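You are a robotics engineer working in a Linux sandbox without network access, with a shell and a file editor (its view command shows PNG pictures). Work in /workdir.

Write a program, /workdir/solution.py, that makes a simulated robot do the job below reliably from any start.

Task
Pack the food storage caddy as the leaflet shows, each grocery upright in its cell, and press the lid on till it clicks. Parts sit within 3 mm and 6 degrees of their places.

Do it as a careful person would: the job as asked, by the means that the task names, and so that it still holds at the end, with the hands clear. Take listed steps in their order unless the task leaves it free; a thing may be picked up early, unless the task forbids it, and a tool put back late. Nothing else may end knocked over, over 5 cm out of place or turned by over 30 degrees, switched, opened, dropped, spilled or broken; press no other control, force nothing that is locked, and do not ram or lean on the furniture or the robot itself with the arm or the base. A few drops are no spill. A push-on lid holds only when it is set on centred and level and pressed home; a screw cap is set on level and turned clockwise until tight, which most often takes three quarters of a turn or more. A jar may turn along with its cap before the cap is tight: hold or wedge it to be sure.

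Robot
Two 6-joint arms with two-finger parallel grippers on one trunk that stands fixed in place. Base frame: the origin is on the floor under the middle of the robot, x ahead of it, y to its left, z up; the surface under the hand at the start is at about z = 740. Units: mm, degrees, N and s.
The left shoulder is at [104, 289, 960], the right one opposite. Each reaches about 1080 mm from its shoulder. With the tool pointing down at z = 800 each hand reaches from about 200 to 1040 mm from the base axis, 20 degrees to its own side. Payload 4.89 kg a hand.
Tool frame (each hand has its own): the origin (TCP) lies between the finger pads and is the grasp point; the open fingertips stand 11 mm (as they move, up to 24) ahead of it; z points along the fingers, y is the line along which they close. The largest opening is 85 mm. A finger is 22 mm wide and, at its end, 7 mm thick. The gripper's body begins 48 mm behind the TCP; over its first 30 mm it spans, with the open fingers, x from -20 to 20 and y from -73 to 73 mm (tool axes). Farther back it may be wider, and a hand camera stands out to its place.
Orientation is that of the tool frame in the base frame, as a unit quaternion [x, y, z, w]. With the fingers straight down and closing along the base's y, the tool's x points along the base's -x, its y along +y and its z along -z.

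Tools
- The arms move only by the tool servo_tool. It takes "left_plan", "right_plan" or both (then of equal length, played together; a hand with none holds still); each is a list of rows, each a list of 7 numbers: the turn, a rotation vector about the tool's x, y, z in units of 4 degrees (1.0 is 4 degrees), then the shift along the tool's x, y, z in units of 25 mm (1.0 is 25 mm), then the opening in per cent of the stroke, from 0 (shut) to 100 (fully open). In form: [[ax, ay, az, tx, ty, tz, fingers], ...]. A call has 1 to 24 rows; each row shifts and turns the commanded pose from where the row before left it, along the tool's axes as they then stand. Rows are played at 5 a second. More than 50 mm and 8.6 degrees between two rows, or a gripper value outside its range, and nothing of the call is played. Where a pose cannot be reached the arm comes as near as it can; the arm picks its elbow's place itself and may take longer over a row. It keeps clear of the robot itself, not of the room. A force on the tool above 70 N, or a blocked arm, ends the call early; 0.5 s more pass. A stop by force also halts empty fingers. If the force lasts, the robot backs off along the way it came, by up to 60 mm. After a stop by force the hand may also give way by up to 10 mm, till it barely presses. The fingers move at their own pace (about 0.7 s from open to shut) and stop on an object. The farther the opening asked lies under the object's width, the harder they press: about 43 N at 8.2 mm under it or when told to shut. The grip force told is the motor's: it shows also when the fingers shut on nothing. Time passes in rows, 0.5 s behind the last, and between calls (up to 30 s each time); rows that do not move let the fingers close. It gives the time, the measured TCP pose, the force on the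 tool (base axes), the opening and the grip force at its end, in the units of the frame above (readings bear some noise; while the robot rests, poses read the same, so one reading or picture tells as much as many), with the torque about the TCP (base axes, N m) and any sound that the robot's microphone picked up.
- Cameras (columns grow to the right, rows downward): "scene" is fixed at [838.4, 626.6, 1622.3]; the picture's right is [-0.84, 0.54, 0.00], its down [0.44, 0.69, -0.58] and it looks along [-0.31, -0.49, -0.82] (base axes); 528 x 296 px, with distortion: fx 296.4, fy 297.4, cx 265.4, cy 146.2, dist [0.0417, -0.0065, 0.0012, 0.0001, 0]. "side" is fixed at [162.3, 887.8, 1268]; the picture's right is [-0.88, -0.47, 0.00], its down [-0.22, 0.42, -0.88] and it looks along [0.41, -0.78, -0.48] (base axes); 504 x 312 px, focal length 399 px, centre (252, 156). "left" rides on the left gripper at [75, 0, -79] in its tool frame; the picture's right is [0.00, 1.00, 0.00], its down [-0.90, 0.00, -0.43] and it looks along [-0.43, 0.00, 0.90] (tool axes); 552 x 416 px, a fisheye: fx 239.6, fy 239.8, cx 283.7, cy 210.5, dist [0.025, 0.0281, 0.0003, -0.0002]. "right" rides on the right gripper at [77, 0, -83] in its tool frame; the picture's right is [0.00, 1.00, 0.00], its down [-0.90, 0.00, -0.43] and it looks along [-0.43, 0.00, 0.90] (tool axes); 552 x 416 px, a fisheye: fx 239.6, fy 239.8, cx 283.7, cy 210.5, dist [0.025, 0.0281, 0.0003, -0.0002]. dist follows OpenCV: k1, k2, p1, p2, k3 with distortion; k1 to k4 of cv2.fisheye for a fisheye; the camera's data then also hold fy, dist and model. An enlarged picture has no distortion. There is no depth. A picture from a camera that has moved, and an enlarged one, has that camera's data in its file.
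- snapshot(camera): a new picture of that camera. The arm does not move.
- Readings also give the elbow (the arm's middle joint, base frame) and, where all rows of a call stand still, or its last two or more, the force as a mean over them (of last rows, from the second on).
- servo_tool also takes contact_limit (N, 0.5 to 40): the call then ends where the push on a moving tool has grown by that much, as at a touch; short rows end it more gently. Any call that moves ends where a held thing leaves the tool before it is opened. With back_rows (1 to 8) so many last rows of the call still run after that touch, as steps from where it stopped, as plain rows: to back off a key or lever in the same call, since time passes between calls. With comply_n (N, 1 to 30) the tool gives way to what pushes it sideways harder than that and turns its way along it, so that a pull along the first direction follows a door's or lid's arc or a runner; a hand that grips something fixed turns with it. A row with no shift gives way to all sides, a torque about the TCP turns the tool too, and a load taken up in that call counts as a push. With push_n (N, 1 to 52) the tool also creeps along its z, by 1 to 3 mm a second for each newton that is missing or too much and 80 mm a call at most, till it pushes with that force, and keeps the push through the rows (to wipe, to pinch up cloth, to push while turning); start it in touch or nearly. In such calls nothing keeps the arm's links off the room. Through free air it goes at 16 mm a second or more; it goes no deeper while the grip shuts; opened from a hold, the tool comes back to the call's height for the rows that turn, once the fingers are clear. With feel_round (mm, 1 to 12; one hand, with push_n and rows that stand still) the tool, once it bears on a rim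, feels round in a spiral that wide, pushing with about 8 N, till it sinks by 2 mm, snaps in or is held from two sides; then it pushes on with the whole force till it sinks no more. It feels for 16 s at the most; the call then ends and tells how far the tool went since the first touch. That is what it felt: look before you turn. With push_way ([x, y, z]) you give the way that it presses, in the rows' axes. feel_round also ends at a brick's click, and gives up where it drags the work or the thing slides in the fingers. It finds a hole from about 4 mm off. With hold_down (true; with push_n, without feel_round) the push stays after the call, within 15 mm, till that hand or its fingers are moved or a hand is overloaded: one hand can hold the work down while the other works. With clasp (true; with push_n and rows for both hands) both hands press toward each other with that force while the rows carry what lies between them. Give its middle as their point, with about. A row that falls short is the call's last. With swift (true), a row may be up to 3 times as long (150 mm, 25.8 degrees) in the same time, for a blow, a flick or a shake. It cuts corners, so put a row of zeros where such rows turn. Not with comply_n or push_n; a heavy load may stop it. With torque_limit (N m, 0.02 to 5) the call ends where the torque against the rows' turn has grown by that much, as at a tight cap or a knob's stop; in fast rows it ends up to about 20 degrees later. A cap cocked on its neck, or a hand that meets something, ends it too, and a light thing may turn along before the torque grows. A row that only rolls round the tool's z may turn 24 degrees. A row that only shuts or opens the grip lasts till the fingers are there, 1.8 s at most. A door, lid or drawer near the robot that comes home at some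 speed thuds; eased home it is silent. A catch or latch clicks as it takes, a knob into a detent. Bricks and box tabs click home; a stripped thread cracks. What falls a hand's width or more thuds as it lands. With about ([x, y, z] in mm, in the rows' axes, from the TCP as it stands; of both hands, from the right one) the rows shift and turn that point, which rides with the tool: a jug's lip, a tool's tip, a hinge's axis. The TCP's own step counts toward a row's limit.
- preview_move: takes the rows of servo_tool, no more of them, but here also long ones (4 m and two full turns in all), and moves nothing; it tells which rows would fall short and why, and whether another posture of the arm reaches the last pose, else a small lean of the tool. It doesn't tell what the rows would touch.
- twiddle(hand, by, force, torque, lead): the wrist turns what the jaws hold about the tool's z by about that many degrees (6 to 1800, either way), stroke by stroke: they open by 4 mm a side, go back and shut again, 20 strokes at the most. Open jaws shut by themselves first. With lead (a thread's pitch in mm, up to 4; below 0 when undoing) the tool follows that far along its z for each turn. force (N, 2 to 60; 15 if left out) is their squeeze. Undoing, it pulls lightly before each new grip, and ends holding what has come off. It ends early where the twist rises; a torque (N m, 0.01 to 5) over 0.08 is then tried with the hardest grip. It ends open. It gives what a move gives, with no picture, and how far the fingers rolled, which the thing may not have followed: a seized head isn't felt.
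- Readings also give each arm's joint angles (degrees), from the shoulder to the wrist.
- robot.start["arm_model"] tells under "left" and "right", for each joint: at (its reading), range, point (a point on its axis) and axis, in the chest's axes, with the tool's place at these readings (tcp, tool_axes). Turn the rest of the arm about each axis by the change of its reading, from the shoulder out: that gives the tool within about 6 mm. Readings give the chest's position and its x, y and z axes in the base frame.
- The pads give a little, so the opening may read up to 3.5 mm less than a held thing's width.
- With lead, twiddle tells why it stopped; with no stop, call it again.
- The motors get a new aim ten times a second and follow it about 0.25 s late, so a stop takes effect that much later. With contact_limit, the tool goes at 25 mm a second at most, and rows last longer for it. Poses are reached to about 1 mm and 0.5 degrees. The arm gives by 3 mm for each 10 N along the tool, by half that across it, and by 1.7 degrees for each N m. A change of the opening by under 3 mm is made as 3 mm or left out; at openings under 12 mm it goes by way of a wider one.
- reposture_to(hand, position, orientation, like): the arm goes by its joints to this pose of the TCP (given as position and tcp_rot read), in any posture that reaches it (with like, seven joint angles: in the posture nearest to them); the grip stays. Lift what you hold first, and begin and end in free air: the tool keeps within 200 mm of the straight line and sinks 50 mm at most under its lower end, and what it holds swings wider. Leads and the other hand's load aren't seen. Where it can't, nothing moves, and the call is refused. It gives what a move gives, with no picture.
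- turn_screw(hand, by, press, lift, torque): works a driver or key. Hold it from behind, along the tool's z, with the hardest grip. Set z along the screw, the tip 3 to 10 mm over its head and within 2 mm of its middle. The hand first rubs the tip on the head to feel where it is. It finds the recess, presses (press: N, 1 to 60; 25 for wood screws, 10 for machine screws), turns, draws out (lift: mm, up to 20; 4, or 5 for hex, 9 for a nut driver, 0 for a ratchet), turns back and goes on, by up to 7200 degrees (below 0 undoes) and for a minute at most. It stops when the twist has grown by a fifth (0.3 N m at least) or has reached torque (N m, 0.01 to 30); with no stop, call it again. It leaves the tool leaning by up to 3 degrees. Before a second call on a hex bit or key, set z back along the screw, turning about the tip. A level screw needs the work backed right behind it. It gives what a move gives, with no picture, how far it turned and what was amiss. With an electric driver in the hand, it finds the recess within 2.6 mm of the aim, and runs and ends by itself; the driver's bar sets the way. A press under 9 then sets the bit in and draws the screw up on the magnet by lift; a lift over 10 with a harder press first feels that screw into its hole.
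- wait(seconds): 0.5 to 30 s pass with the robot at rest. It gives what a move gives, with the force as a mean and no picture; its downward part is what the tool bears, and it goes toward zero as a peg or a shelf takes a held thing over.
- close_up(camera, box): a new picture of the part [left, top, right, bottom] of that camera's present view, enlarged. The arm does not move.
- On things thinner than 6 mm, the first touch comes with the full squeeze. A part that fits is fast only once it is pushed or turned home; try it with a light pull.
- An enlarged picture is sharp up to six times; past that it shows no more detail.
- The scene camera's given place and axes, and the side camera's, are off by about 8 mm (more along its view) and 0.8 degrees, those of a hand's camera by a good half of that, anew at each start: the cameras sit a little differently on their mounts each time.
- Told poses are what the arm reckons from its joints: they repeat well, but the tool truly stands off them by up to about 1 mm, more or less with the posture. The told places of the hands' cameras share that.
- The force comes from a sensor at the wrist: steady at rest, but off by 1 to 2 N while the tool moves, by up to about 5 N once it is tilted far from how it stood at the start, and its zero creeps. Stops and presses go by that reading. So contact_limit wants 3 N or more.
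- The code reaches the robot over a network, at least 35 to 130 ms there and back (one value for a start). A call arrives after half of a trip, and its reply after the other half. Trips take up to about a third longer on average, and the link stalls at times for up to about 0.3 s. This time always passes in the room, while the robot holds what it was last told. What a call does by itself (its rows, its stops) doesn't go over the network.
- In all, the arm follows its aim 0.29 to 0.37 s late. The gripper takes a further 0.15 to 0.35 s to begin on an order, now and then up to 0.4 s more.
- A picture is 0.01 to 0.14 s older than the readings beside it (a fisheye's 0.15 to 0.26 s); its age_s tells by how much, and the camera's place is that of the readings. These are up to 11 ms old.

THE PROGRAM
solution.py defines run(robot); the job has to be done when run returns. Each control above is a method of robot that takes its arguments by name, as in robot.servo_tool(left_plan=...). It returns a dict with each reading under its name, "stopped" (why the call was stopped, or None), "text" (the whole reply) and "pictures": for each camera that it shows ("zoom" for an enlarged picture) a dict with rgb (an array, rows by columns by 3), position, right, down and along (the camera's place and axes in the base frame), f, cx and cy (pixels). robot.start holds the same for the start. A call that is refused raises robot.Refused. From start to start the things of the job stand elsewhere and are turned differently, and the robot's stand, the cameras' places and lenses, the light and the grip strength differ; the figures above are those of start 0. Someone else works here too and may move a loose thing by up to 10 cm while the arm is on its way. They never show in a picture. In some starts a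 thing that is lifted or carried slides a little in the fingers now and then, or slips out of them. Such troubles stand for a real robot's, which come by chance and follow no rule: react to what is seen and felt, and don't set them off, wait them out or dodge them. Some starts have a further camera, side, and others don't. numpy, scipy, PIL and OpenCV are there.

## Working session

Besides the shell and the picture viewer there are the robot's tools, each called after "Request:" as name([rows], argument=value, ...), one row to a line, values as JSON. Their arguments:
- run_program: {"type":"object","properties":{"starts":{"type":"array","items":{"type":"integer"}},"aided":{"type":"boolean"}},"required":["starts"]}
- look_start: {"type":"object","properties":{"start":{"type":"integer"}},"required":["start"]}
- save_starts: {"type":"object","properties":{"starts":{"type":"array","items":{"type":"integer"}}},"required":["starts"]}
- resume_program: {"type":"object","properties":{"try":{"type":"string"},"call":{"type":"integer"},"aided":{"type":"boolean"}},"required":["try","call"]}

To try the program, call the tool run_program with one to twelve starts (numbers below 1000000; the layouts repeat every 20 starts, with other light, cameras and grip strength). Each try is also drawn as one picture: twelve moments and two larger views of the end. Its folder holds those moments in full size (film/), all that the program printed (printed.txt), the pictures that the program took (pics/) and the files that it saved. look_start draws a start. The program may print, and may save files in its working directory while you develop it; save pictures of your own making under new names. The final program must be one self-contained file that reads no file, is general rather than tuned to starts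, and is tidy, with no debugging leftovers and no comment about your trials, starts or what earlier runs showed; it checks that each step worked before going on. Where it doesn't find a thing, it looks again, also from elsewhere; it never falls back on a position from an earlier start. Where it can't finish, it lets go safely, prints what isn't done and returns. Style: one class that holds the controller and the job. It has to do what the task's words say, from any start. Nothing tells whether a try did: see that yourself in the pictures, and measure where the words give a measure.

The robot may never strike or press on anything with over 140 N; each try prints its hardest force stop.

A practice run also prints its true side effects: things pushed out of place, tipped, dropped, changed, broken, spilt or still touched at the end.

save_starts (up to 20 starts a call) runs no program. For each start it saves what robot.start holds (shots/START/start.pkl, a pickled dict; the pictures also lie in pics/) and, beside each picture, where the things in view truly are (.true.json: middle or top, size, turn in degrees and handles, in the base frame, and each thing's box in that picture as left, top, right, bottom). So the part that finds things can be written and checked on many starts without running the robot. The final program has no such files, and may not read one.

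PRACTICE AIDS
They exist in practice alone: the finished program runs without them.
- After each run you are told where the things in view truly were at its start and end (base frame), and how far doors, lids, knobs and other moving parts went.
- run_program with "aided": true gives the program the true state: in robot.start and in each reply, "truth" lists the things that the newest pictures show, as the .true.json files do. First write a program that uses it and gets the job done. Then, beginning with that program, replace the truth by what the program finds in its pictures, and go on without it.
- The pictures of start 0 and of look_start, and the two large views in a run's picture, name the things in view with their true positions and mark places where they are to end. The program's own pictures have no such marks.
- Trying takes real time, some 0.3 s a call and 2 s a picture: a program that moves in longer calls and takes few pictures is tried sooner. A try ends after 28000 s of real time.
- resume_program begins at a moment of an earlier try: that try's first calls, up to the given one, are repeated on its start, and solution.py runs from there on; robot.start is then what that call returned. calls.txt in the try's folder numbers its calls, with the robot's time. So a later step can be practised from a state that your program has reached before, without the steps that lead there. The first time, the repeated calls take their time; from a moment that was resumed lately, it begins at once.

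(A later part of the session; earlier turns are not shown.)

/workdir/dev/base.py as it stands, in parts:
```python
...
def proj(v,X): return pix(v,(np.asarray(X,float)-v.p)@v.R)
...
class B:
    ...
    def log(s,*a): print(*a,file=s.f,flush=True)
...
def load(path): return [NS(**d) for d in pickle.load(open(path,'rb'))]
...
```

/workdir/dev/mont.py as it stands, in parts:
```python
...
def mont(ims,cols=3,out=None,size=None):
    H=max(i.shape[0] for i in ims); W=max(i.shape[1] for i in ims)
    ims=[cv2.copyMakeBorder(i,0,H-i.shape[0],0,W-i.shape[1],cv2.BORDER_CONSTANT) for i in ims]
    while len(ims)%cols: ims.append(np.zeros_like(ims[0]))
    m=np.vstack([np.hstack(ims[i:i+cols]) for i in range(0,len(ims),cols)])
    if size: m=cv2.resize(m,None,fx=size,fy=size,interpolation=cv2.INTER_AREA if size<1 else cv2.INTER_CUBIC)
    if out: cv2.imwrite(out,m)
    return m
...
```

```bash
cd /workdir; cut -c1-1500 runs/007_start1/log.txt
```

```text
right -> [ 450. -560. 1100.] err [ 0.5 -0.4  0.4] [-0.11  0.    0.  ] F [0.1, 0.2, 0.1] T [-0.04, 0.03, 0.0] w 85.1 0.0 None t 3.0 
left -> [ 470.    0. 1060.] err [-0.4  0.2 -0.5] [ 0.12 -0.19 -0.11] F [-0.3, 0.1, 0.0] T [-0.03, -0.03, -0.01] w 85.1 0.0 None t 5.8 
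clock: 5.8
left_position: [469.6, 0.2, 1059.5]
left_tcp_rot: [-0.001, 0.999, -0.001, -0.042]
left_ft_force: [-0.3, 0.1, 0.0]
left_mean force: [-0.24, -0.58, -0.07]
left_ft_torque: [-0.03, -0.03, -0.01]
left_gripper_width: 85.1
left_grasp_force: 0.0
left_joint angles: [31.4, 13.5, 0.0, 86.1, 95.6, 87.4, 31.4]
left_elbow: [141.0, 361.9, 1373.3]
right_position: [450.4, -560.6, 1100.2]
right_tcp_rot: [0.0, 1.0, 0.0, 0.0]
right_ft_force: [0.1, 0.2, 0.2]
right_mean force: [0.17, 0.24, 0.26]
right_ft_torque: [-0.03, 0.01, 0.01]
right_gripper_width: 85.1
right_grasp_force: 0.1
right_joint angles: [-38.6, -13.3, 0.0, 107.9, 94.5, 90.0, -38.7]
right_elbow: [-11.9, -353.1, 1374.0]
left joints allow a turn about the tool's z of: [200.0, -140.0]
chest position: [0.0, 0.1, 960.0]
chest axes: [[1.0, 0.0, 0.0], [0.0, 1.0, 0.0], [0.0, 0.0, 1.0]]
{'stopped': None, 'clock': 5.8, 'left_position': [469.6, 0.2, 1059.5], 'left_tcp_rot': [-0.001, 0.999, -0.001, -0.042], 'left_ft_force': [-0.3, 0.1, 0.0], 'left_mean force': [-0.24, -0.58, -0.07], 'left_ft_torque': [-0.03, -0.03, -0.01], 'left_gripper_width': 85.1, 'left_grasp_force': 0.0, 'left_joint angles': [31.4, 13.5, 0.0, 86.1, 95.6, 87.4, 31.4], 'left_elbow': [141.0, 361.9, 1373.3], "left joints allow a turn about the tool's z of": [200.0, -140.0], 'chest position': [0.0, 0.1, 960.0], 'chest axes': [[1.0, 0.0, 0.0], [0.0, 1.0, 0.0], [0.0, 0.0, 1.0]], 'pictures': {}}
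left -> [ 760.   40. 1060.] err [0.1 0.2 0. ] [-0.04 -0.12  0.04] F [-0.8, -0.3, -0.6] T [0.03, -0.13, 0.0] w 85.1 0.1 None t 8.7 
clock: 8.7
left_position: [760.1, 40.2, 1060.0]
left_tcp_rot: [-0.499, 0.865, -0.021, -0.037]
left_ft_force: [-0.8, -0.3, -0.6]
left_mean force: [-0.47, -0.05, -0.17]
left_ft_torque: [0.03, -0.13, 0.0]
left_gripper_width: 85.1
left_grasp_force: 0.1
left_joint angles: [17.3, 44.1, 0.0, 40.3, 83.4, 85.2, 77.3]
left_elbow: [340.0, 324.9, 1264.8]
right_position: [450.5, -560.4, 1100.3]
right_tcp_rot: [0.0, 1.0, 0.0, 0.0]
right_ft_force: [0.2, 0.3, 0.3]
right_mean force: [-0.05, 0.37, 0.29]
right_ft_torque: [-0.04, 0.04, 0.01]
right_gripper_width: 85.1
right_grasp_force: 0.0
right_joint angles: [-38.6, -13.3, 0.0, 107.9, 94.5, 90.0, -38.6]
right_elbow: [-11.9, -353.1, 1374.0]
left joints allow a turn about the tool's z of: [250.0, -90.0]
chest position: [0.0, 0.1, 960.0]
chest axes: [[1.0, 0.0, 0.0], [0.0, 1.0, 0.0], [0.0, 0.0, 1.0]]
{'stopped': None, 'clock': 8.7, 'left_position': [760.1, 40.2, 1060.0], 'left_tcp_rot': [-0.499, 0.865, -0.021, -0.037], 'left_ft_force': [-0.8, -0.3, -0.6], 'left_mean force': [-0.47, -0.05, -0.17], 'left_ft_torque': [0.03, -0.13, 0.0], 'left_gripper_width': 85.1, 'left_grasp_force': 0.1, 'left_joint angles': [17.3, 44.1, 0.0, 40.3, 83.4, 85.2, 77.3], 'left_elbow': [340.0, 324.9, 1264.8], "left joints allow a turn about the tool's z of": [250.0, -90.0], 'chest position': [0.0, 0.1, 960.0], 'chest axes': [[1.0, 0.0, 0.0], [0.0, 1.0, 0.0], [0.0, 0.0, 1.0]], 'pictures': {}}
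left -> [ 820.  200. 1060.] err [ -7.1 -16.5  -0.4] [ 1.35 -1.42 -6.76] F [-0.7, -0.2, -0.7] T [0.0, -0.11, -0.02] w 85.1 0.2 None t 11.1 
clock: 11.1
left_position: [812.9, 183.5, 1059.6]
left_tcp_rot: [-0.06, 0.991, -0.004, -0.118]
left_ft_force: [-0.7, -0.2, -0.7]
left_ft_torque: [0.0, -0.11, -0.02]
left_gripper_width: 85.1
left_grasp_force: 0.2
left_joint angles: [6.8, 61.8, 0.0, 4.5, 53.0, 87.2, 13.4]
left_elbow: [431.1, 369.2, 1161.0]
left hand out of reach, approached as far as the arm can: row 8 (row 8: joint 3 at its end (1 is at the shoulder); short by 19.0 mm and 7.0 degrees)
right_position: [450.5, -560.4, 1100.3]
right_tcp_rot: [0.0, 1.0, 0.0, 0.0]
right_ft_force: [0.1, 0.0, 0.8]
right_ft_torque: [0.01, 0.02, 0.0]
right_gripper_width: 85.1
right_grasp_force: 0.2
right_joint angles: [-38.6, -13.3, 0.0, 107.9, 94.5, 90.0, -38.6]
right_elbow: [-11.9, -353.1, 1374.0]
left joints allow a turn about the tool's z of: [180.0, -160.0]
chest position: [0.0, 0.1, 960.0]
chest axes: [[1.0, 0.0, 0.0], [0.0, 1.0, 0.0], [0.0, 0.0, 1.0]]
{'stopped': None, 'clock': 11.1, 'left_position': [812.9, 183.5, 1059.6], 'left_tcp_rot': [-0.06, 0.991, -0.004, -0.118], 'left_ft_force': [-0.7, -0.2, -0.7], 'left_ft_torque': [0.0, -0.11, -0.02], 'left_gripper_width': 85.1, 'left_grasp_force': 0.2, 'left_joint angles': [6.8, 61.8, 0.0, 4.5, 53.0, 87.2, 13.4], 'left_elbow': [431.1, 369.2, 1161.0], 'left hand out of reach, approached as far as the arm can': 'row 8 (row 8: joint 3 at its end (1 is at the shoulder); short by 19.0 mm and 7.0 degrees)', "left joints allow a turn about the tool's z of": [180.0, -160.0], 'chest position': [0.0, 0.1, 960.0], 'chest axes': [[1.0, 0.0, 0.0], [0.0, 1.0, 0.0], [0.0, 0.0, 1.0]], 'pictures': {}}
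left -> [ 790.  340. 1060.] err [-24.1 -21.2   0.1] [-1.02  0.13 -6.74] F [0.6, -0.5, 0.6] T [0.04, 0.08, -0.03] w 85.1 0.0 None t 14.1 
clock: 14.1
left_position: [765.9, 318.8, 1060.1]
left_tcp_rot: [0.524, 0.85, 0.035, -0.03]
left_ft_force: [0.6, -0.5, 0.6]
left_mean force: [0.66, -0.04, 0.65]
left_ft_torque: [0.04, 0.08, -0.03]
left_gripper_width: 85.1
left_grasp_force: 0.0
left_joint angles: [-0.9, 30.6, 0.0, 62.8, 92.7, 95.2, -64.1]
left_elbow: [276.0, 415.9, 1326.0]
right_position: [450.5, -560.3, 1100.3]
right_tcp_rot: [0.0, 1.0, 0.0, 0.0]
right_ft_force: [0.1, 0.2, 0.3]
right_mean force: [0.11, 0.07, 0.27]
right_ft_torque: [-0.02, 0.01, 0.0]
right_gripper_width: 85.1
right_grasp_force: 0.0
right_joint angles: [-38.6, -13.3, 0.0, 107.9, 94.5, 90.0, -38.6]
right_elbow: [-11.9, -353.1, 1374.0]
left joints allow a turn about the tool's z of: [110.0, -240.0]
chest position: [0.0, 0.1, 960.0]
chest axes: [[1.0, 0.0, 0.0], [0.0, 1.0, 0.0], [0.0, 0.0, 1.0]]
{'stopped': None, 'clock': 14.1, 'left_position': [765.9, 318.8, 1060.1], 'left_tcp_rot': [0.524, 0.85, 0.035, -0.03], 'left_ft_force': [0.6, -0.5, 0.6], 'left_mean force': [0.66, -0.04, 0.65], 'left_ft_torque': [0.04, 0.08, -0.03], 'left_gripper_width': 85.1, 'left_grasp_force': 0.0, 'left_joint angles': [-0.9, 30.6, 0.0, 62.8, 92.7, 95.2, -64.1], 'left_elbow': [276.0, 415.9, 1326.0], "left joints allow a turn about the tool's z of": [110.0, -240.0], 'chest position': [0.0, 0.1, 960.0], 'chest axes': [[1.0, 0.0, 0.0], [0.0, 1.0, 0.0], [0.0, 0.0, 1.0]], 'pictures': {}}
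```

```bash
cd /workdir; cat > dev/a1.py <<'EOF'
import sys; sys.path.insert(0,'dev')
from base import *; from mont import *
V=load('runs/006_start%s/views.pkl'%sys.argv[1])
mont([V[i].rgb[...,::-1] for i in (0,3,7,9,12,15,19,21,23)],3,'v/a.png')
EOF
python dev/a1.py 11
```

```text
(no output)
```

View /workdir/v/a.png

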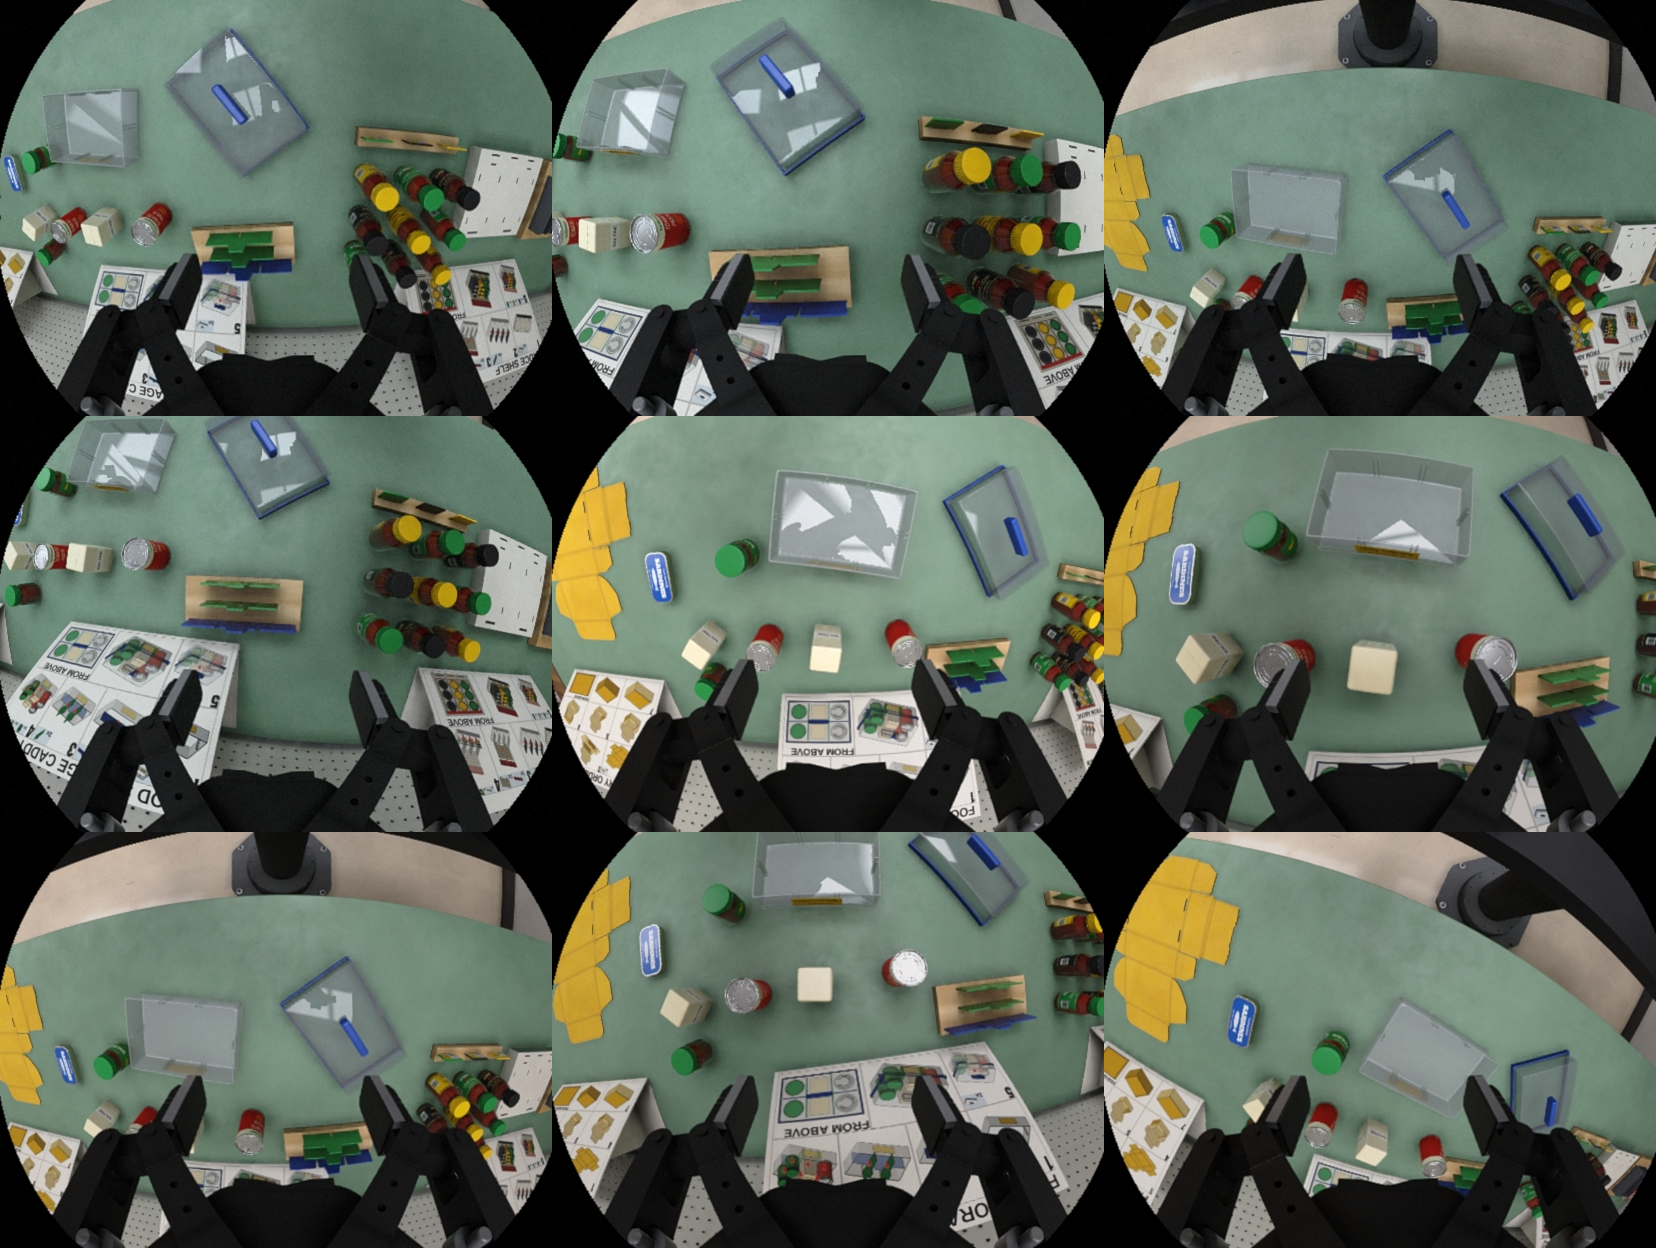

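```bash
cd /workdir; cat > dev/tr.py <<'EOF'
import json,glob,numpy as np
NAMES={'storage caddy':'caddy','long partition':'long','short partition':'short','tomato paste can':'can','saltine stack':'saltine','salsa jar':'jar','caddy lid':'lid','partition block':'rack'}
def truth(n):
    out=[]
    for f in glob.glob('/workdir/shots/%d/pics/*.true.json'%(n%20)):
        d=json.load(open(f)); d=d if isinstance(d,list) else d.get('things',d)
        for t in d:
            if t['name'] in NAMES:
                k=NAMES[t['name']]; c=np.array(t['centre'],float)
                if not any(o[0]==k and np.linalg.norm(o[1]-c)<5 for o in out): out.append((k,c,t.get('yaw')))
    return sorted(out,key=lambda o:o[0])
if __name__=='__main__':
    for n in range(20): print(n,' '.join('%s(%d,%d,%d)'%(k[:3],c[0],c[1],y) for k,c,y in truth(n) if k not in('short','long')))
EOF
python dev/tr.py
cat > dev/a2.py <<'EOF'
import sys; sys.path.insert(0,'dev')
from base import *; from mont import *
V=load('runs/006_start11/views.pkl')
m=np.median([v.rgb.max(-1) for v in V[:12]],0); m2=np.percentile([v.rgb.max(-1) for v in V[12:]],85,axis=0)
mont([np.dstack([m]*3).astype(np.uint8),np.dstack([m2]*3).astype(np.uint8)],2,'v/a.png')
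EOF
python dev/a2.py
```

```text
0 cad(510,126,-90) can(374,-102,-31) can(708,162,86) jar(671,-156,-50) jar(758,-187,96) lid(444,375,79) sal(538,-113,111) sal(639,64,-75)
1 cad(529,31,-27) can(782,-53,-156) can(805,-177,112) jar(902,-237,114) jar(549,-250,-13) lid(476,326,-27) rac(741,325,-71) sal(595,-171,-94) sal(711,91,-174)
2 cad(576,-38,-172) can(755,-15,-28) can(743,-376,-105) jar(743,-221,91) jar(444,-322,163) lid(437,180,88) rac(728,236,-95) sal(670,-274,-19) sal(546,-266,41)
3 cad(671,39,-17) can(621,-115,-7) can(681,-315,-29) jar(724,-133,-73) jar(497,18,49) lid(523,304,-31) rac(759,293,-101) sal(788,-327,165) sal(516,-177,-167)
4 cad(634,131,4) can(535,-156,5) can(317,-27,-125) jar(668,-235,43) jar(625,-68,171) lid(459,351,-52) rac(717,334,-96) sal(532,-64,127) sal(443,-83,-34)
5 cad(528,-1,95) can(742,-282,79) can(638,-202,-156) jar(739,-23,23) jar(553,-310,82) lid(500,262,-71) rac(702,246,-91) sal(396,-294,-87) sal(787,-155,-50)
6 cad(800,-71,-99) can(684,111,-156) can(922,-266,-63) jar(692,-253,144) jar(573,-180,75) lid(601,270,-168) sal(597,-339,-75) sal(626,9,6)
7 cad(401,-64,-94) can(696,-388,-153) can(482,-362,-73) jar(727,-133,-165) jar(617,-24,50) lid(435,209,-98) rac(693,169,-72) sal(420,-249,-7) sal(615,-127,-108)
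8 cad(616,-135,-104) can(775,-207,159) can(784,-450,-165) jar(448,-92,84) jar(436,-184,57) lid(453,113,-150) rac(762,159,-97) sal(514,-352,169) sal(703,-313,120)
9 cad(582,-8,-99) can(431,9,145) can(772,25,-75) jar(688,-208,-28) jar(802,-368,83) lid(497,235,-176) rac(769,285,-86) sal(582,-346,115) sal(534,-198,-172)
10 cad(742,109,-9) can(607,-37,-102) can(836,-254,106) jar(814,-27,-43) jar(741,-149,157) lid(595,348,62) sal(499,-132,-43) sal(645,-227,-78)
11 cad(536,-179,82) can(737,-65,47) can(745,-315,14) jar(582,-343,-112) jar(836,-453,7) lid(529,116,-143) rac(807,110,-86) sal(743,-441,48) sal(746,-204,172)
12 cad(740,21,-178) can(566,-217,74) can(771,-160,2) jar(561,46,121) jar(692,-276,-16) lid(531,251,-116) rac(761,226,-100) sal(664,-137,157) sal(795,-305,13)
13 cad(519,13,174) can(376,-231,-76) can(563,-190,-150) jar(698,23,147) jar(454,-155,100) lid(392,234,-98) rac(690,261,-85) sal(692,-237,118) sal(698,-61,165)
14 cad(551,-45,-91) can(397,-19,3) can(446,-201,7) jar(687,-100,73) jar(763,-316,-59) lid(520,227,-88) sal(333,-211,-121) sal(406,-109,-44)
15 cad(777,124,176) can(721,-203,23) can(830,-190,14) jar(801,-43,-95) jar(829,-303,107) lid(610,315,-165) sal(524,70,-43) sal(588,-133,-77)
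16 cad(543,1,-82) can(489,-168,-71) can(627,-185,45) jar(823,-223,167) jar(377,-173,117) lid(431,290,149) rac(726,329,-91) sal(719,-220,-110) sal(714,-90,1)
17 cad(608,-22,-10) can(467,-216,40) can(579,-334,44) jar(673,-225,49) jar(875,-92,77) lid(647,210,37) sal(803,-15,-25) sal(790,-204,21)
18 cad(678,5,174) can(508,48,114) can(813,-272,55) jar(731,-130,-71) jar(658,-335,-132) lid(569,245,139) sal(642,-139,134) sal(406,-11,168)
19 cad(645,97,-90) can(490,-42,-46) can(797,-258,-60) jar(511,-172,-18) jar(648,-177,80) lid(511,350,-137) rac(782,368,-96) sal(773,-66,-28) sal(767,113,172)
```

```bash
cd /workdir; cat > dev/a3.py <<'EOF'
import sys; sys.path.insert(0,'dev')
from base import *; from mont import *; from tr import truth
S=[1,2,3,6,7,10,11,14,15,17]
def valid():
    m=np.zeros((416,552),np.uint8); cv2.circle(m,(283,210),272,1,-1)
    for sg in(1,-1):
        P=np.array([[118,235],[92,238],[75,265],[72,345],[0,345],[0,416],[215,416],[205,355],[165,295],[140,285]]); P[:,0]=283+sg*P[:,0]
        cv2.fillPoly(m,[P],0)
    return m>0
VAL=valid()
def feat(v):
    L=np.log(cv2.GaussianBlur(v.rgb.astype(np.float32),(0,0),0.6)+6)
    F=np.dstack([L[...,0]-L[...,1],L[...,2]-L[...,1],L[...,1]])
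    g=np.stack(np.meshgrid(np.arange(300,900,10.),np.arange(-450,400,10.),[740.]),-1).reshape(-1,3)
    uv=np.round(proj(v,g)).astype(int); k=(uv[:,0]>=0)&(uv[:,0]<552)&(uv[:,1]>=0)&(uv[:,1]<416); uv=uv[k]; uv=uv[VAL[uv[:,1],uv[:,0]]]
    f=F[uv[:,1],uv[:,0]]; m=np.median(f,0)
    for _ in range(4):
        d=np.linalg.norm((f-m)*[1,1,.3],axis=1); m=np.median(f[d<np.percentile(d,45)],0)
    return F-m,m
if __name__=='__main__':
    D={}
    for n in S:
        V=load('runs/006_start%d/views.pkl'%n); T=truth(n); d={}
        for v in V:
            F,m=feat(v)
            def add(k,X):
                uv=np.round(proj(v,np.array(X))).astype(int); q=(uv[:,0]>=0)&(uv[:,0]<552)&(uv[:,1]>=0)&(uv[:,1]<416); uv=uv[q]; uv=uv[VAL[uv[:,1],uv[:,0]]]
                d.setdefault(k,[]).extend(F[uv[:,1],uv[:,0]])
            for k,c,y in T:
                R=Rot.from_euler('z',y,degrees=True).as_matrix(); o=np.r_[c[:2],740]
                W=lambda P:np.array(P,float)@R.T+o
                e=v.p-o; dist=np.linalg.norm(e); e[2]=0; hz=np.linalg.norm(e); e/=hz
                if dist>560: continue
                sq=[[a,b] for a in(-10,0,10) for b in(-10,0,10)]
                if k in('can','saltine'): add(k+'top',W([[a,b,86] for a,b in sq]))
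                if k=='jar': add('cap',W([[a,b,80] for a,b in sq]))
                if k in('can','saltine','jar') and hz>120: add(k+'side',[o+e*25+[0,0,z] for z in(20,30,40,50)])
                if k=='lid': add('handle',W([[a,0,72] for a in(-20,-10,0,10,20)])); add('dome',W([[a,b,50] for a in(-70,70) for b in(-40,40)]))
                if k=='caddy':
                    add('floor',W([[a,b,3] for a in(-60,-30,0,30,60) for b in(-20,0,20)]))
                    q=R.T@(v.p-o)
                    if q[1]<-150: add('labelout',W([[a,-68.5,30] for a in(-30,-15,0,15,30)]))
                    if q[1]>50: add('labelin',W([[a,-68.5,30] for a in(-30,-15,0,15,30)]))
                if k in('long','short') and abs((R.T@(v.p-o))[1])>100: add(k,W([[a,0,45] for a in(-50,-20,0,20,50)]))
        print(n,'table',np.exp(m[2]).round(),m[:2].round(2))
        for k in d: D.setdefault(k,[]).append(np.array(d[k]))
    for k in D:
        a=np.concatenate([x for x in D[k] if len(x)]); meds=np.array([np.median(x,0) for x in D[k] if len(x)])
        print('%-12s'%k,len(a),'p10',np.percentile(a,10,axis=0),'p50',np.percentile(a,50,axis=0),'p90',np.percentile(a,90,axis=0),'start-med min',meds.min(0),'max',meds.max(0))
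    v=V[3]; im=v.rgb[...,::-1].copy(); im[~VAL]=im[~VAL]//2+np.uint8([0,0,100]); v=V[15]; im2=v.rgb[...,::-1].copy(); im2[~VAL]=im2[~VAL]//2+np.uint8([0,0,100]); mont([im,im2],2,'v/a.png')
EOF
python dev/a3.py
```

```text
1 table 142.0 [-0.2  -0.18]
2 table 176.0 [-0.21 -0.17]
3 table 178.0 [-0.17 -0.22]
6 table 115.0 [-0.23 -0.12]
7 table 140.0 [-0.23 -0.13]
10 table 198.0 [-0.19 -0.12]
11 table 144.0 [-0.19 -0.14]
14 table 156.0 [-0.18 -0.15]
15 table 167.0 [-0.24 -0.13]
17 table 208.0 [-0.18 -0.18]
floor        2708 p10 [ 0.1   0.1  -0.01] p50 [0.11 0.12 0.08] p90 [0.14 0.14 0.24] start-med min [ 0.1   0.11 -0.01] max [0.12 0.13 0.14]
labelin      319 p10 [ 0.17 -0.25 -0.43] p50 [ 0.23 -0.12 -0.32] p90 [ 0.25 -0.03 -0.2 ] start-med min [ 0.22 -0.24 -0.43] max [ 0.25 -0.03 -0.16]
cantop       2169 p10 [ 0.17  0.09 -0.16] p50 [0.19 0.14 0.04] p90 [0.21 0.17 0.39] start-med min [ 0.18  0.12 -0.28] max [0.21 0.17 0.29]
canside      958 p10 [ 0.94 -0.29 -1.88] p50 [ 1.56 -0.1  -1.7 ] p90 [ 1.73 -0.04 -1.  ] start-med min [ 1.43 -0.14 -1.78] max [ 1.66 -0.08 -1.61]
handle       641 p10 [-0.27  0.59 -0.75] p50 [-0.18  0.75 -0.48] p90 [ 0.01  0.85 -0.21] start-med min [-0.25  0.65 -0.69] max [-0.08  0.86 -0.31]
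dome         506 p10 [ 0.06  0.1  -0.37] p50 [ 0.08  0.12 -0.19] p90 [ 0.13  0.2  -0.04] start-med min [ 0.07  0.11 -0.26] max [ 0.1   0.13 -0.12]
long         390 p10 [-0.39  0.41 -1.47] p50 [ 0.01  0.75 -1.25] p90 [ 0.12  0.84 -0.86] start-med min [-0.02  0.69 -1.32] max [ 0.05  0.81 -1.12]
saltinetop   2313 p10 [ 0.17 -0.01  0.32] p50 [0.21 0.05 0.41] p90 [0.24 0.1  0.5 ] start-med min [ 0.17 -0.01  0.32] max [0.24 0.1  0.5 ]
saltineside  929 p10 [ 0.15 -0.09 -0.3 ] p50 [ 0.18 -0.   -0.11] p90 [0.2  0.07 0.06] start-med min [ 0.16 -0.03 -0.19] max [0.2  0.02 0.  ]
short        674 p10 [-0.78 -0.6  -0.94] p50 [-0.55 -0.55 -0.57] p90 [-0.27 -0.49 -0.29] start-med min [-0.6  -0.57 -0.67] max [-0.47 -0.53 -0.45]
cap          2279 p10 [-0.88 -0.51 -0.06] p50 [-0.76 -0.43  0.05] p90 [-0.36 -0.21  0.14] start-med min [-0.87 -0.49 -0.02] max [-0.59 -0.32  0.1 ]
jarside      931 p10 [-0.65 -0.69 -1.38] p50 [ 0.09 -0.27 -0.81] p90 [ 0.77 -0.06 -0.32] start-med min [-0.13 -0.43 -1.17] max [ 0.51 -0.16 -0.57]
labelout     250 p10 [ 0.33 -1.69 -0.72] p50 [ 0.36 -1.38 -0.52] p90 [ 0.4  -0.73 -0.32] start-med min [ 0.33 -1.55 -0.97] max [ 0.42 -0.56 -0.33]
```

View /workdir/v/a.png

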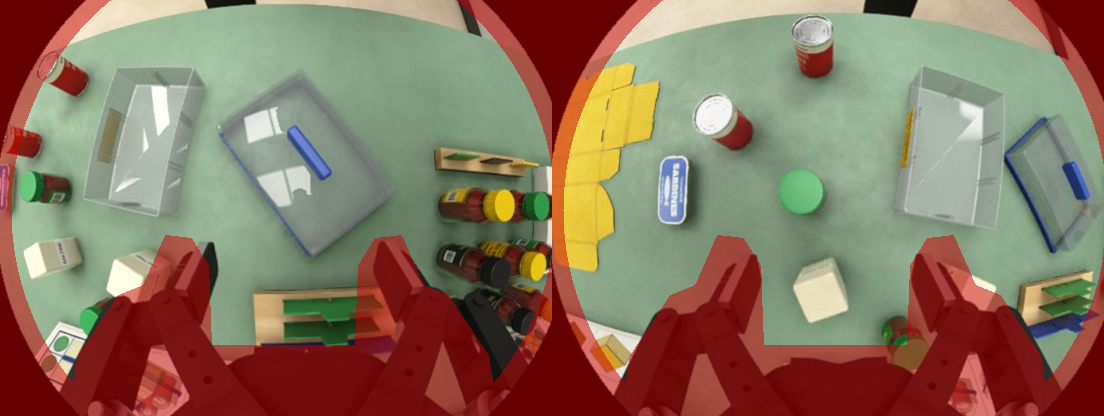

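```bash
cd /workdir; cat > dev/a4.py <<'EOF'
import sys,time; sys.path.insert(0,'dev')
from base import *; from mont import *; from tr import truth
import itertools
S=[1,2,3,6,7,10,11,14,15,17]
def box(*r): return np.array(list(itertools.product(*r)),float)
def free(v):
    m=np.zeros(v.rgb.shape[:2],np.uint8); cv2.circle(m,tuple(int(x) for x in v.c),275,1,-1)
    p,R=v.tool
    for sg in(1,-1):
        for P in(box([-13,13],[40,57],[-22,14]),np.r_[box([-18,18],[38,64],[-15]),box([-20,20],[8,74],[-48])],box([-20,34],[0,45],[-48,-60])):
            uv=proj(v,p+(P*[1,sg,1])@R.T); cv2.fillConvexPoly(m,cv2.convexHull(uv.astype(np.int32)),0)
    m[365:]=0
    return m>0
def feat(v):
    L=np.log(cv2.GaussianBlur(v.rgb.astype(np.float32),(0,0),0.6)+6)
    F=np.dstack([L[...,0]-L[...,1],L[...,2]-L[...,1],L[...,1]])
    g=np.stack(np.meshgrid(np.arange(300,900,10.),np.arange(-450,400,10.),[740.]),-1).reshape(-1,3)
    uv=np.round(proj(v,g)).astype(int); k=(uv[:,0]>=0)&(uv[:,0]<552)&(uv[:,1]>=0)&(uv[:,1]<416); uv=uv[k]; uv=uv[v.free[uv[:,1],uv[:,0]]]
    f=F[uv[:,1],uv[:,0]]; m=np.median(f,0)
    for _ in range(4):
        d=np.linalg.norm((f-m)*[1,1,.3],axis=1); m=np.median(f[d<np.percentile(d,45)],0)
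    return F-m,m
def classes(F):
    a,b,l=F[...,0],F[...,1],F[...,2]
    return dict(green=(a<-0.27)&(b<-0.15),red=(a>0.75)&(b>-0.6),blue=(b>0.35)&(a<0.3),
      cream=(a>0.11)&(a<0.32)&(b>-0.14)&(b<0.2)&(l>-0.4)&((a-b>0.09)|(l>0.2)),
      grey=(a>0.05)&(a<0.3)&(b>0.06)&(b<0.3)&(l>-0.6),yellow=(b<-0.4)&(a>0.15)&(a<0.7))
X0,Y0,C=260,-560,3.
GX,GY=np.meshgrid(X0+C*np.arange(250),Y0+C*np.arange(360),indexing='ij')
def layer(V,cls,z):
    s=np.zeros(GX.shape,np.float32); n=s+1e-0
    P=np.dstack([GX,GY,GX*0+740+z])
    for v in V:
        uv=proj(v,P).astype(np.float32); w=(400**2/((P-v.p)**2).sum(-1)).astype(np.float32)
        ok=cv2.remap(v.free.astype(np.float32),uv[...,0],uv[...,1],cv2.INTER_LINEAR)*w
        s+=ok*cv2.remap(v.cls[cls].astype(np.float32),uv[...,0],uv[...,1],cv2.INTER_LINEAR); n+=ok
    return s/np.maximum(n-1,0.5)
def prep(n):
    V=load('runs/006_start%d/views.pkl'%n)
    for v in V: v.free=free(v); v.F,m=feat(v); v.cls=classes(v.F)
    return V
if __name__=='__main__':
    V=prep(int(sys.argv[1])); t=time.time()
    ims=[]
    for cls,z in(('green',80),('grey',86),('red',35),('cream',86),('cream',40),('blue',68),('blue',35),('green',40),('grey',3)):
        L=layer(V,cls,z); im=cv2.cvtColor((np.clip(L,0,1)*255).astype(np.uint8),cv2.COLOR_GRAY2BGR)[::-1,::-1].copy(); cv2.putText(im,'%s %d'%(cls,z),(5,240),0,0.5,(0,255,255)); ims.append(im)
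    print(time.time()-t)
    mont(ims,3,'v/a.png',1.3)
    v=V[3]; im=v.rgb[...,::-1].copy(); im[~v.free]=im[~v.free]//2+np.uint8([0,0,100]); v=V[15]; im2=v.rgb[...,::-1].copy(); im2[~v.free]=im2[~v.free]//2+np.uint8([0,0,100]); mont([im,im2],2,'v/b.png')
EOF
python dev/a4.py 17
```

```text
2.3144752979278564
```

View /workdir/v/a.png

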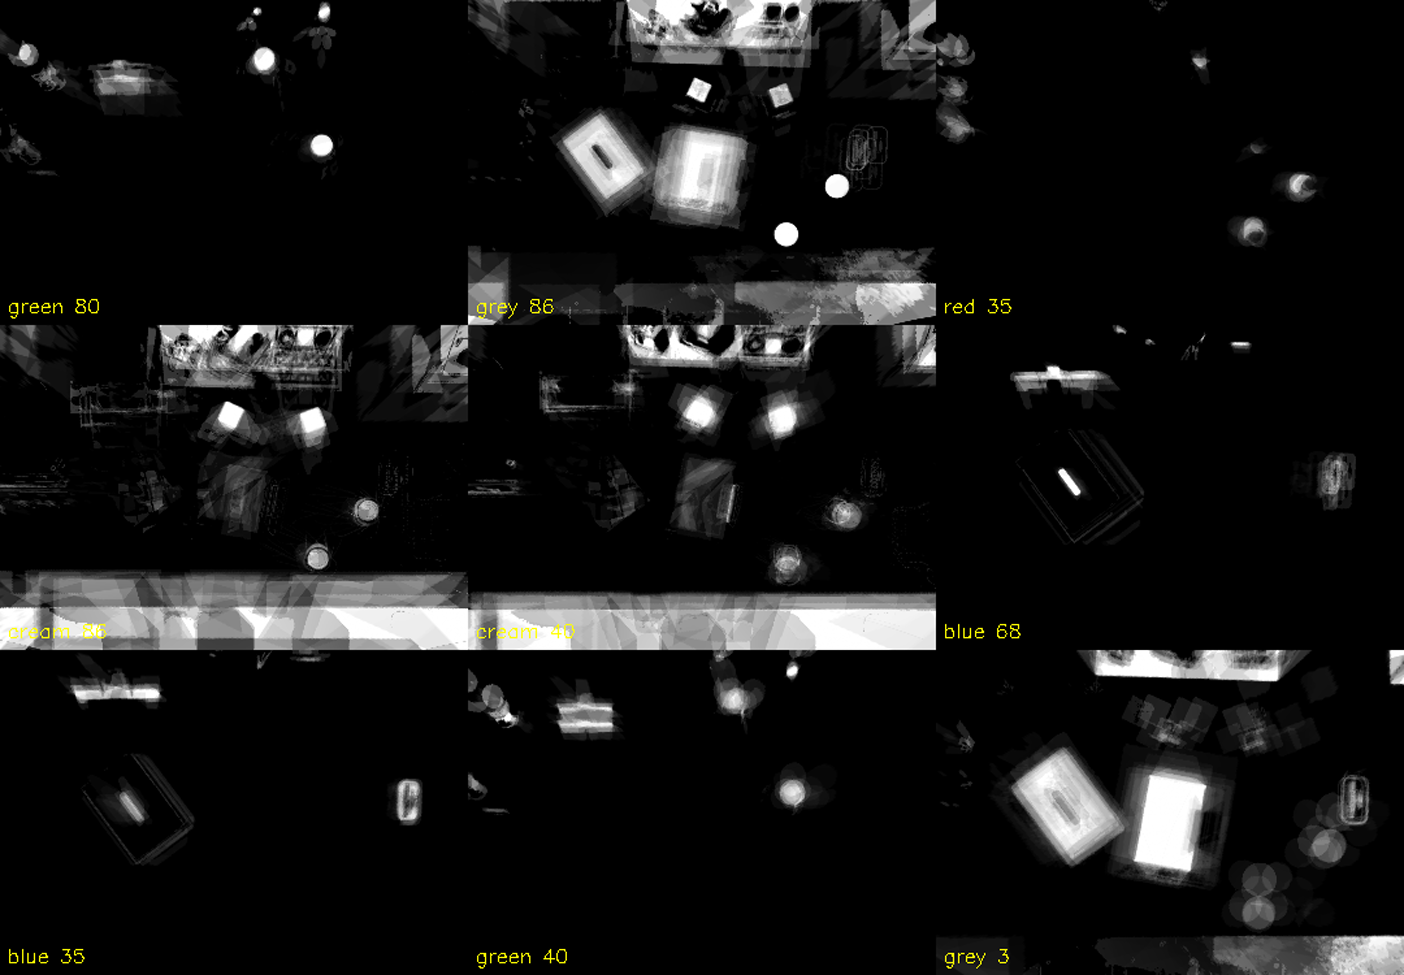

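View /workdir/v/b.png

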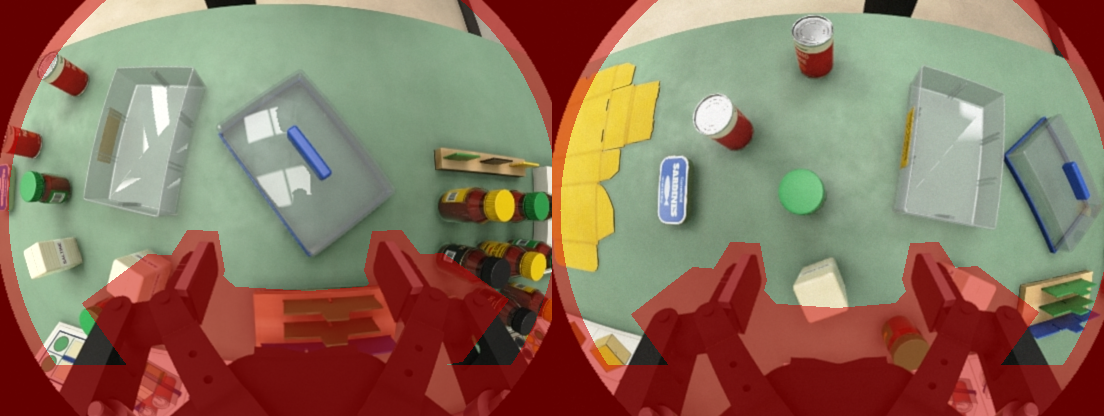

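```bash
cd /workdir; cat > dev/a5.py <<'EOF'
import sys; sys.path.insert(0,'dev')
from base import *; from mont import *
V=load('runs/004_start0/views.pkl')
print([(i,v.tag) for i,v in enumerate(V)])
I=[i for i,v in enumerate(V) if v.tag in('caddy','part','lid','groc')]
mont([V[i].rgb[...,::-1] for i in I][:20],5,'v/a.png',0.7)
import pickle
s=pickle.load(open('shots/0/start.pkl','rb'))
for h in('left',):
    print({k:v for k,v in s['arm_model'][h].items() if k!='joints'} if isinstance(s['arm_model'][h],dict) else '')
    for j in s['arm_model'][h]['joints']: print(j)
EOF
python dev/a5.py
```

```text
[(0, 'cal'), (1, 'cal'), (2, 'cal'), (3, 'cal'), (4, 'cal'), (5, 'cal'), (6, 'cal'), (7, 'cal'), (8, 'caddy'), (9, 'caddy'), (10, 'rib'), (11, 'rib'), (12, 'rib'), (13, 'rib'), (14, 'rib'), (15, 'rib'), (16, 'rib'), (17, 'rib'), (18, 'part'), (19, 'part'), (20, 'part'), (21, 'part'), (22, 'part'), (23, 'lid'), (24, 'lid'), (25, 'lid'), (26, 'lid'), (27, 'groc'), (28, 'groc'), (29, 'groc'), (30, 'groc'), (31, 'groc'), (32, 'groc')]
{'at': [-18.47, 5.65, 0.0, 96.18, 101.82, 89.98, -18.47], 'range': [[-170.0, 170.0], [-95.0, 112.0], [0.0, 0.0], [2.0, 164.0], [-66.0, 273.0], [-170.0, 170.0], [-175.0, 175.0]], 'point': [[60.0, 420.0, 0.0], [103.7, 289.1, 0.0], [103.7, 289.1, 0.0], [101.9, 426.6, 422.9], [465.8, 548.2, 342.5], [506.1, 427.7, 342.5], [600.9, 459.4, 242.5]], 'axis': [[0.0, 0.0, -1.0], [-0.3169, 0.9485, 0.0], [0.0, 0.0, 0.0], [-0.3169, 0.9485, 0.0], [0.3169, -0.9485, 0.0], [0.9485, 0.3169, -0.0003], [0.0001, 0.0005, 1.0]], 'slides': [False, False, False, False, False, False, False], 'tcp': [600.9, 459.3, 100.5], 'tool_axes': [[-1.0, -0.0001, 0.0001], [-0.0001, 1.0, -0.0005], [-0.0001, -0.0005, -1.0]]}Traceback (most recent call last):
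  File "/workdir/dev/a5.py", line 11, in <module>
    for j in s['arm_model'][h]['joints']: print(j)
             ~~~~~~~~~~~~~~~~~^^^^^^^^^^
KeyError: 'joints'
```

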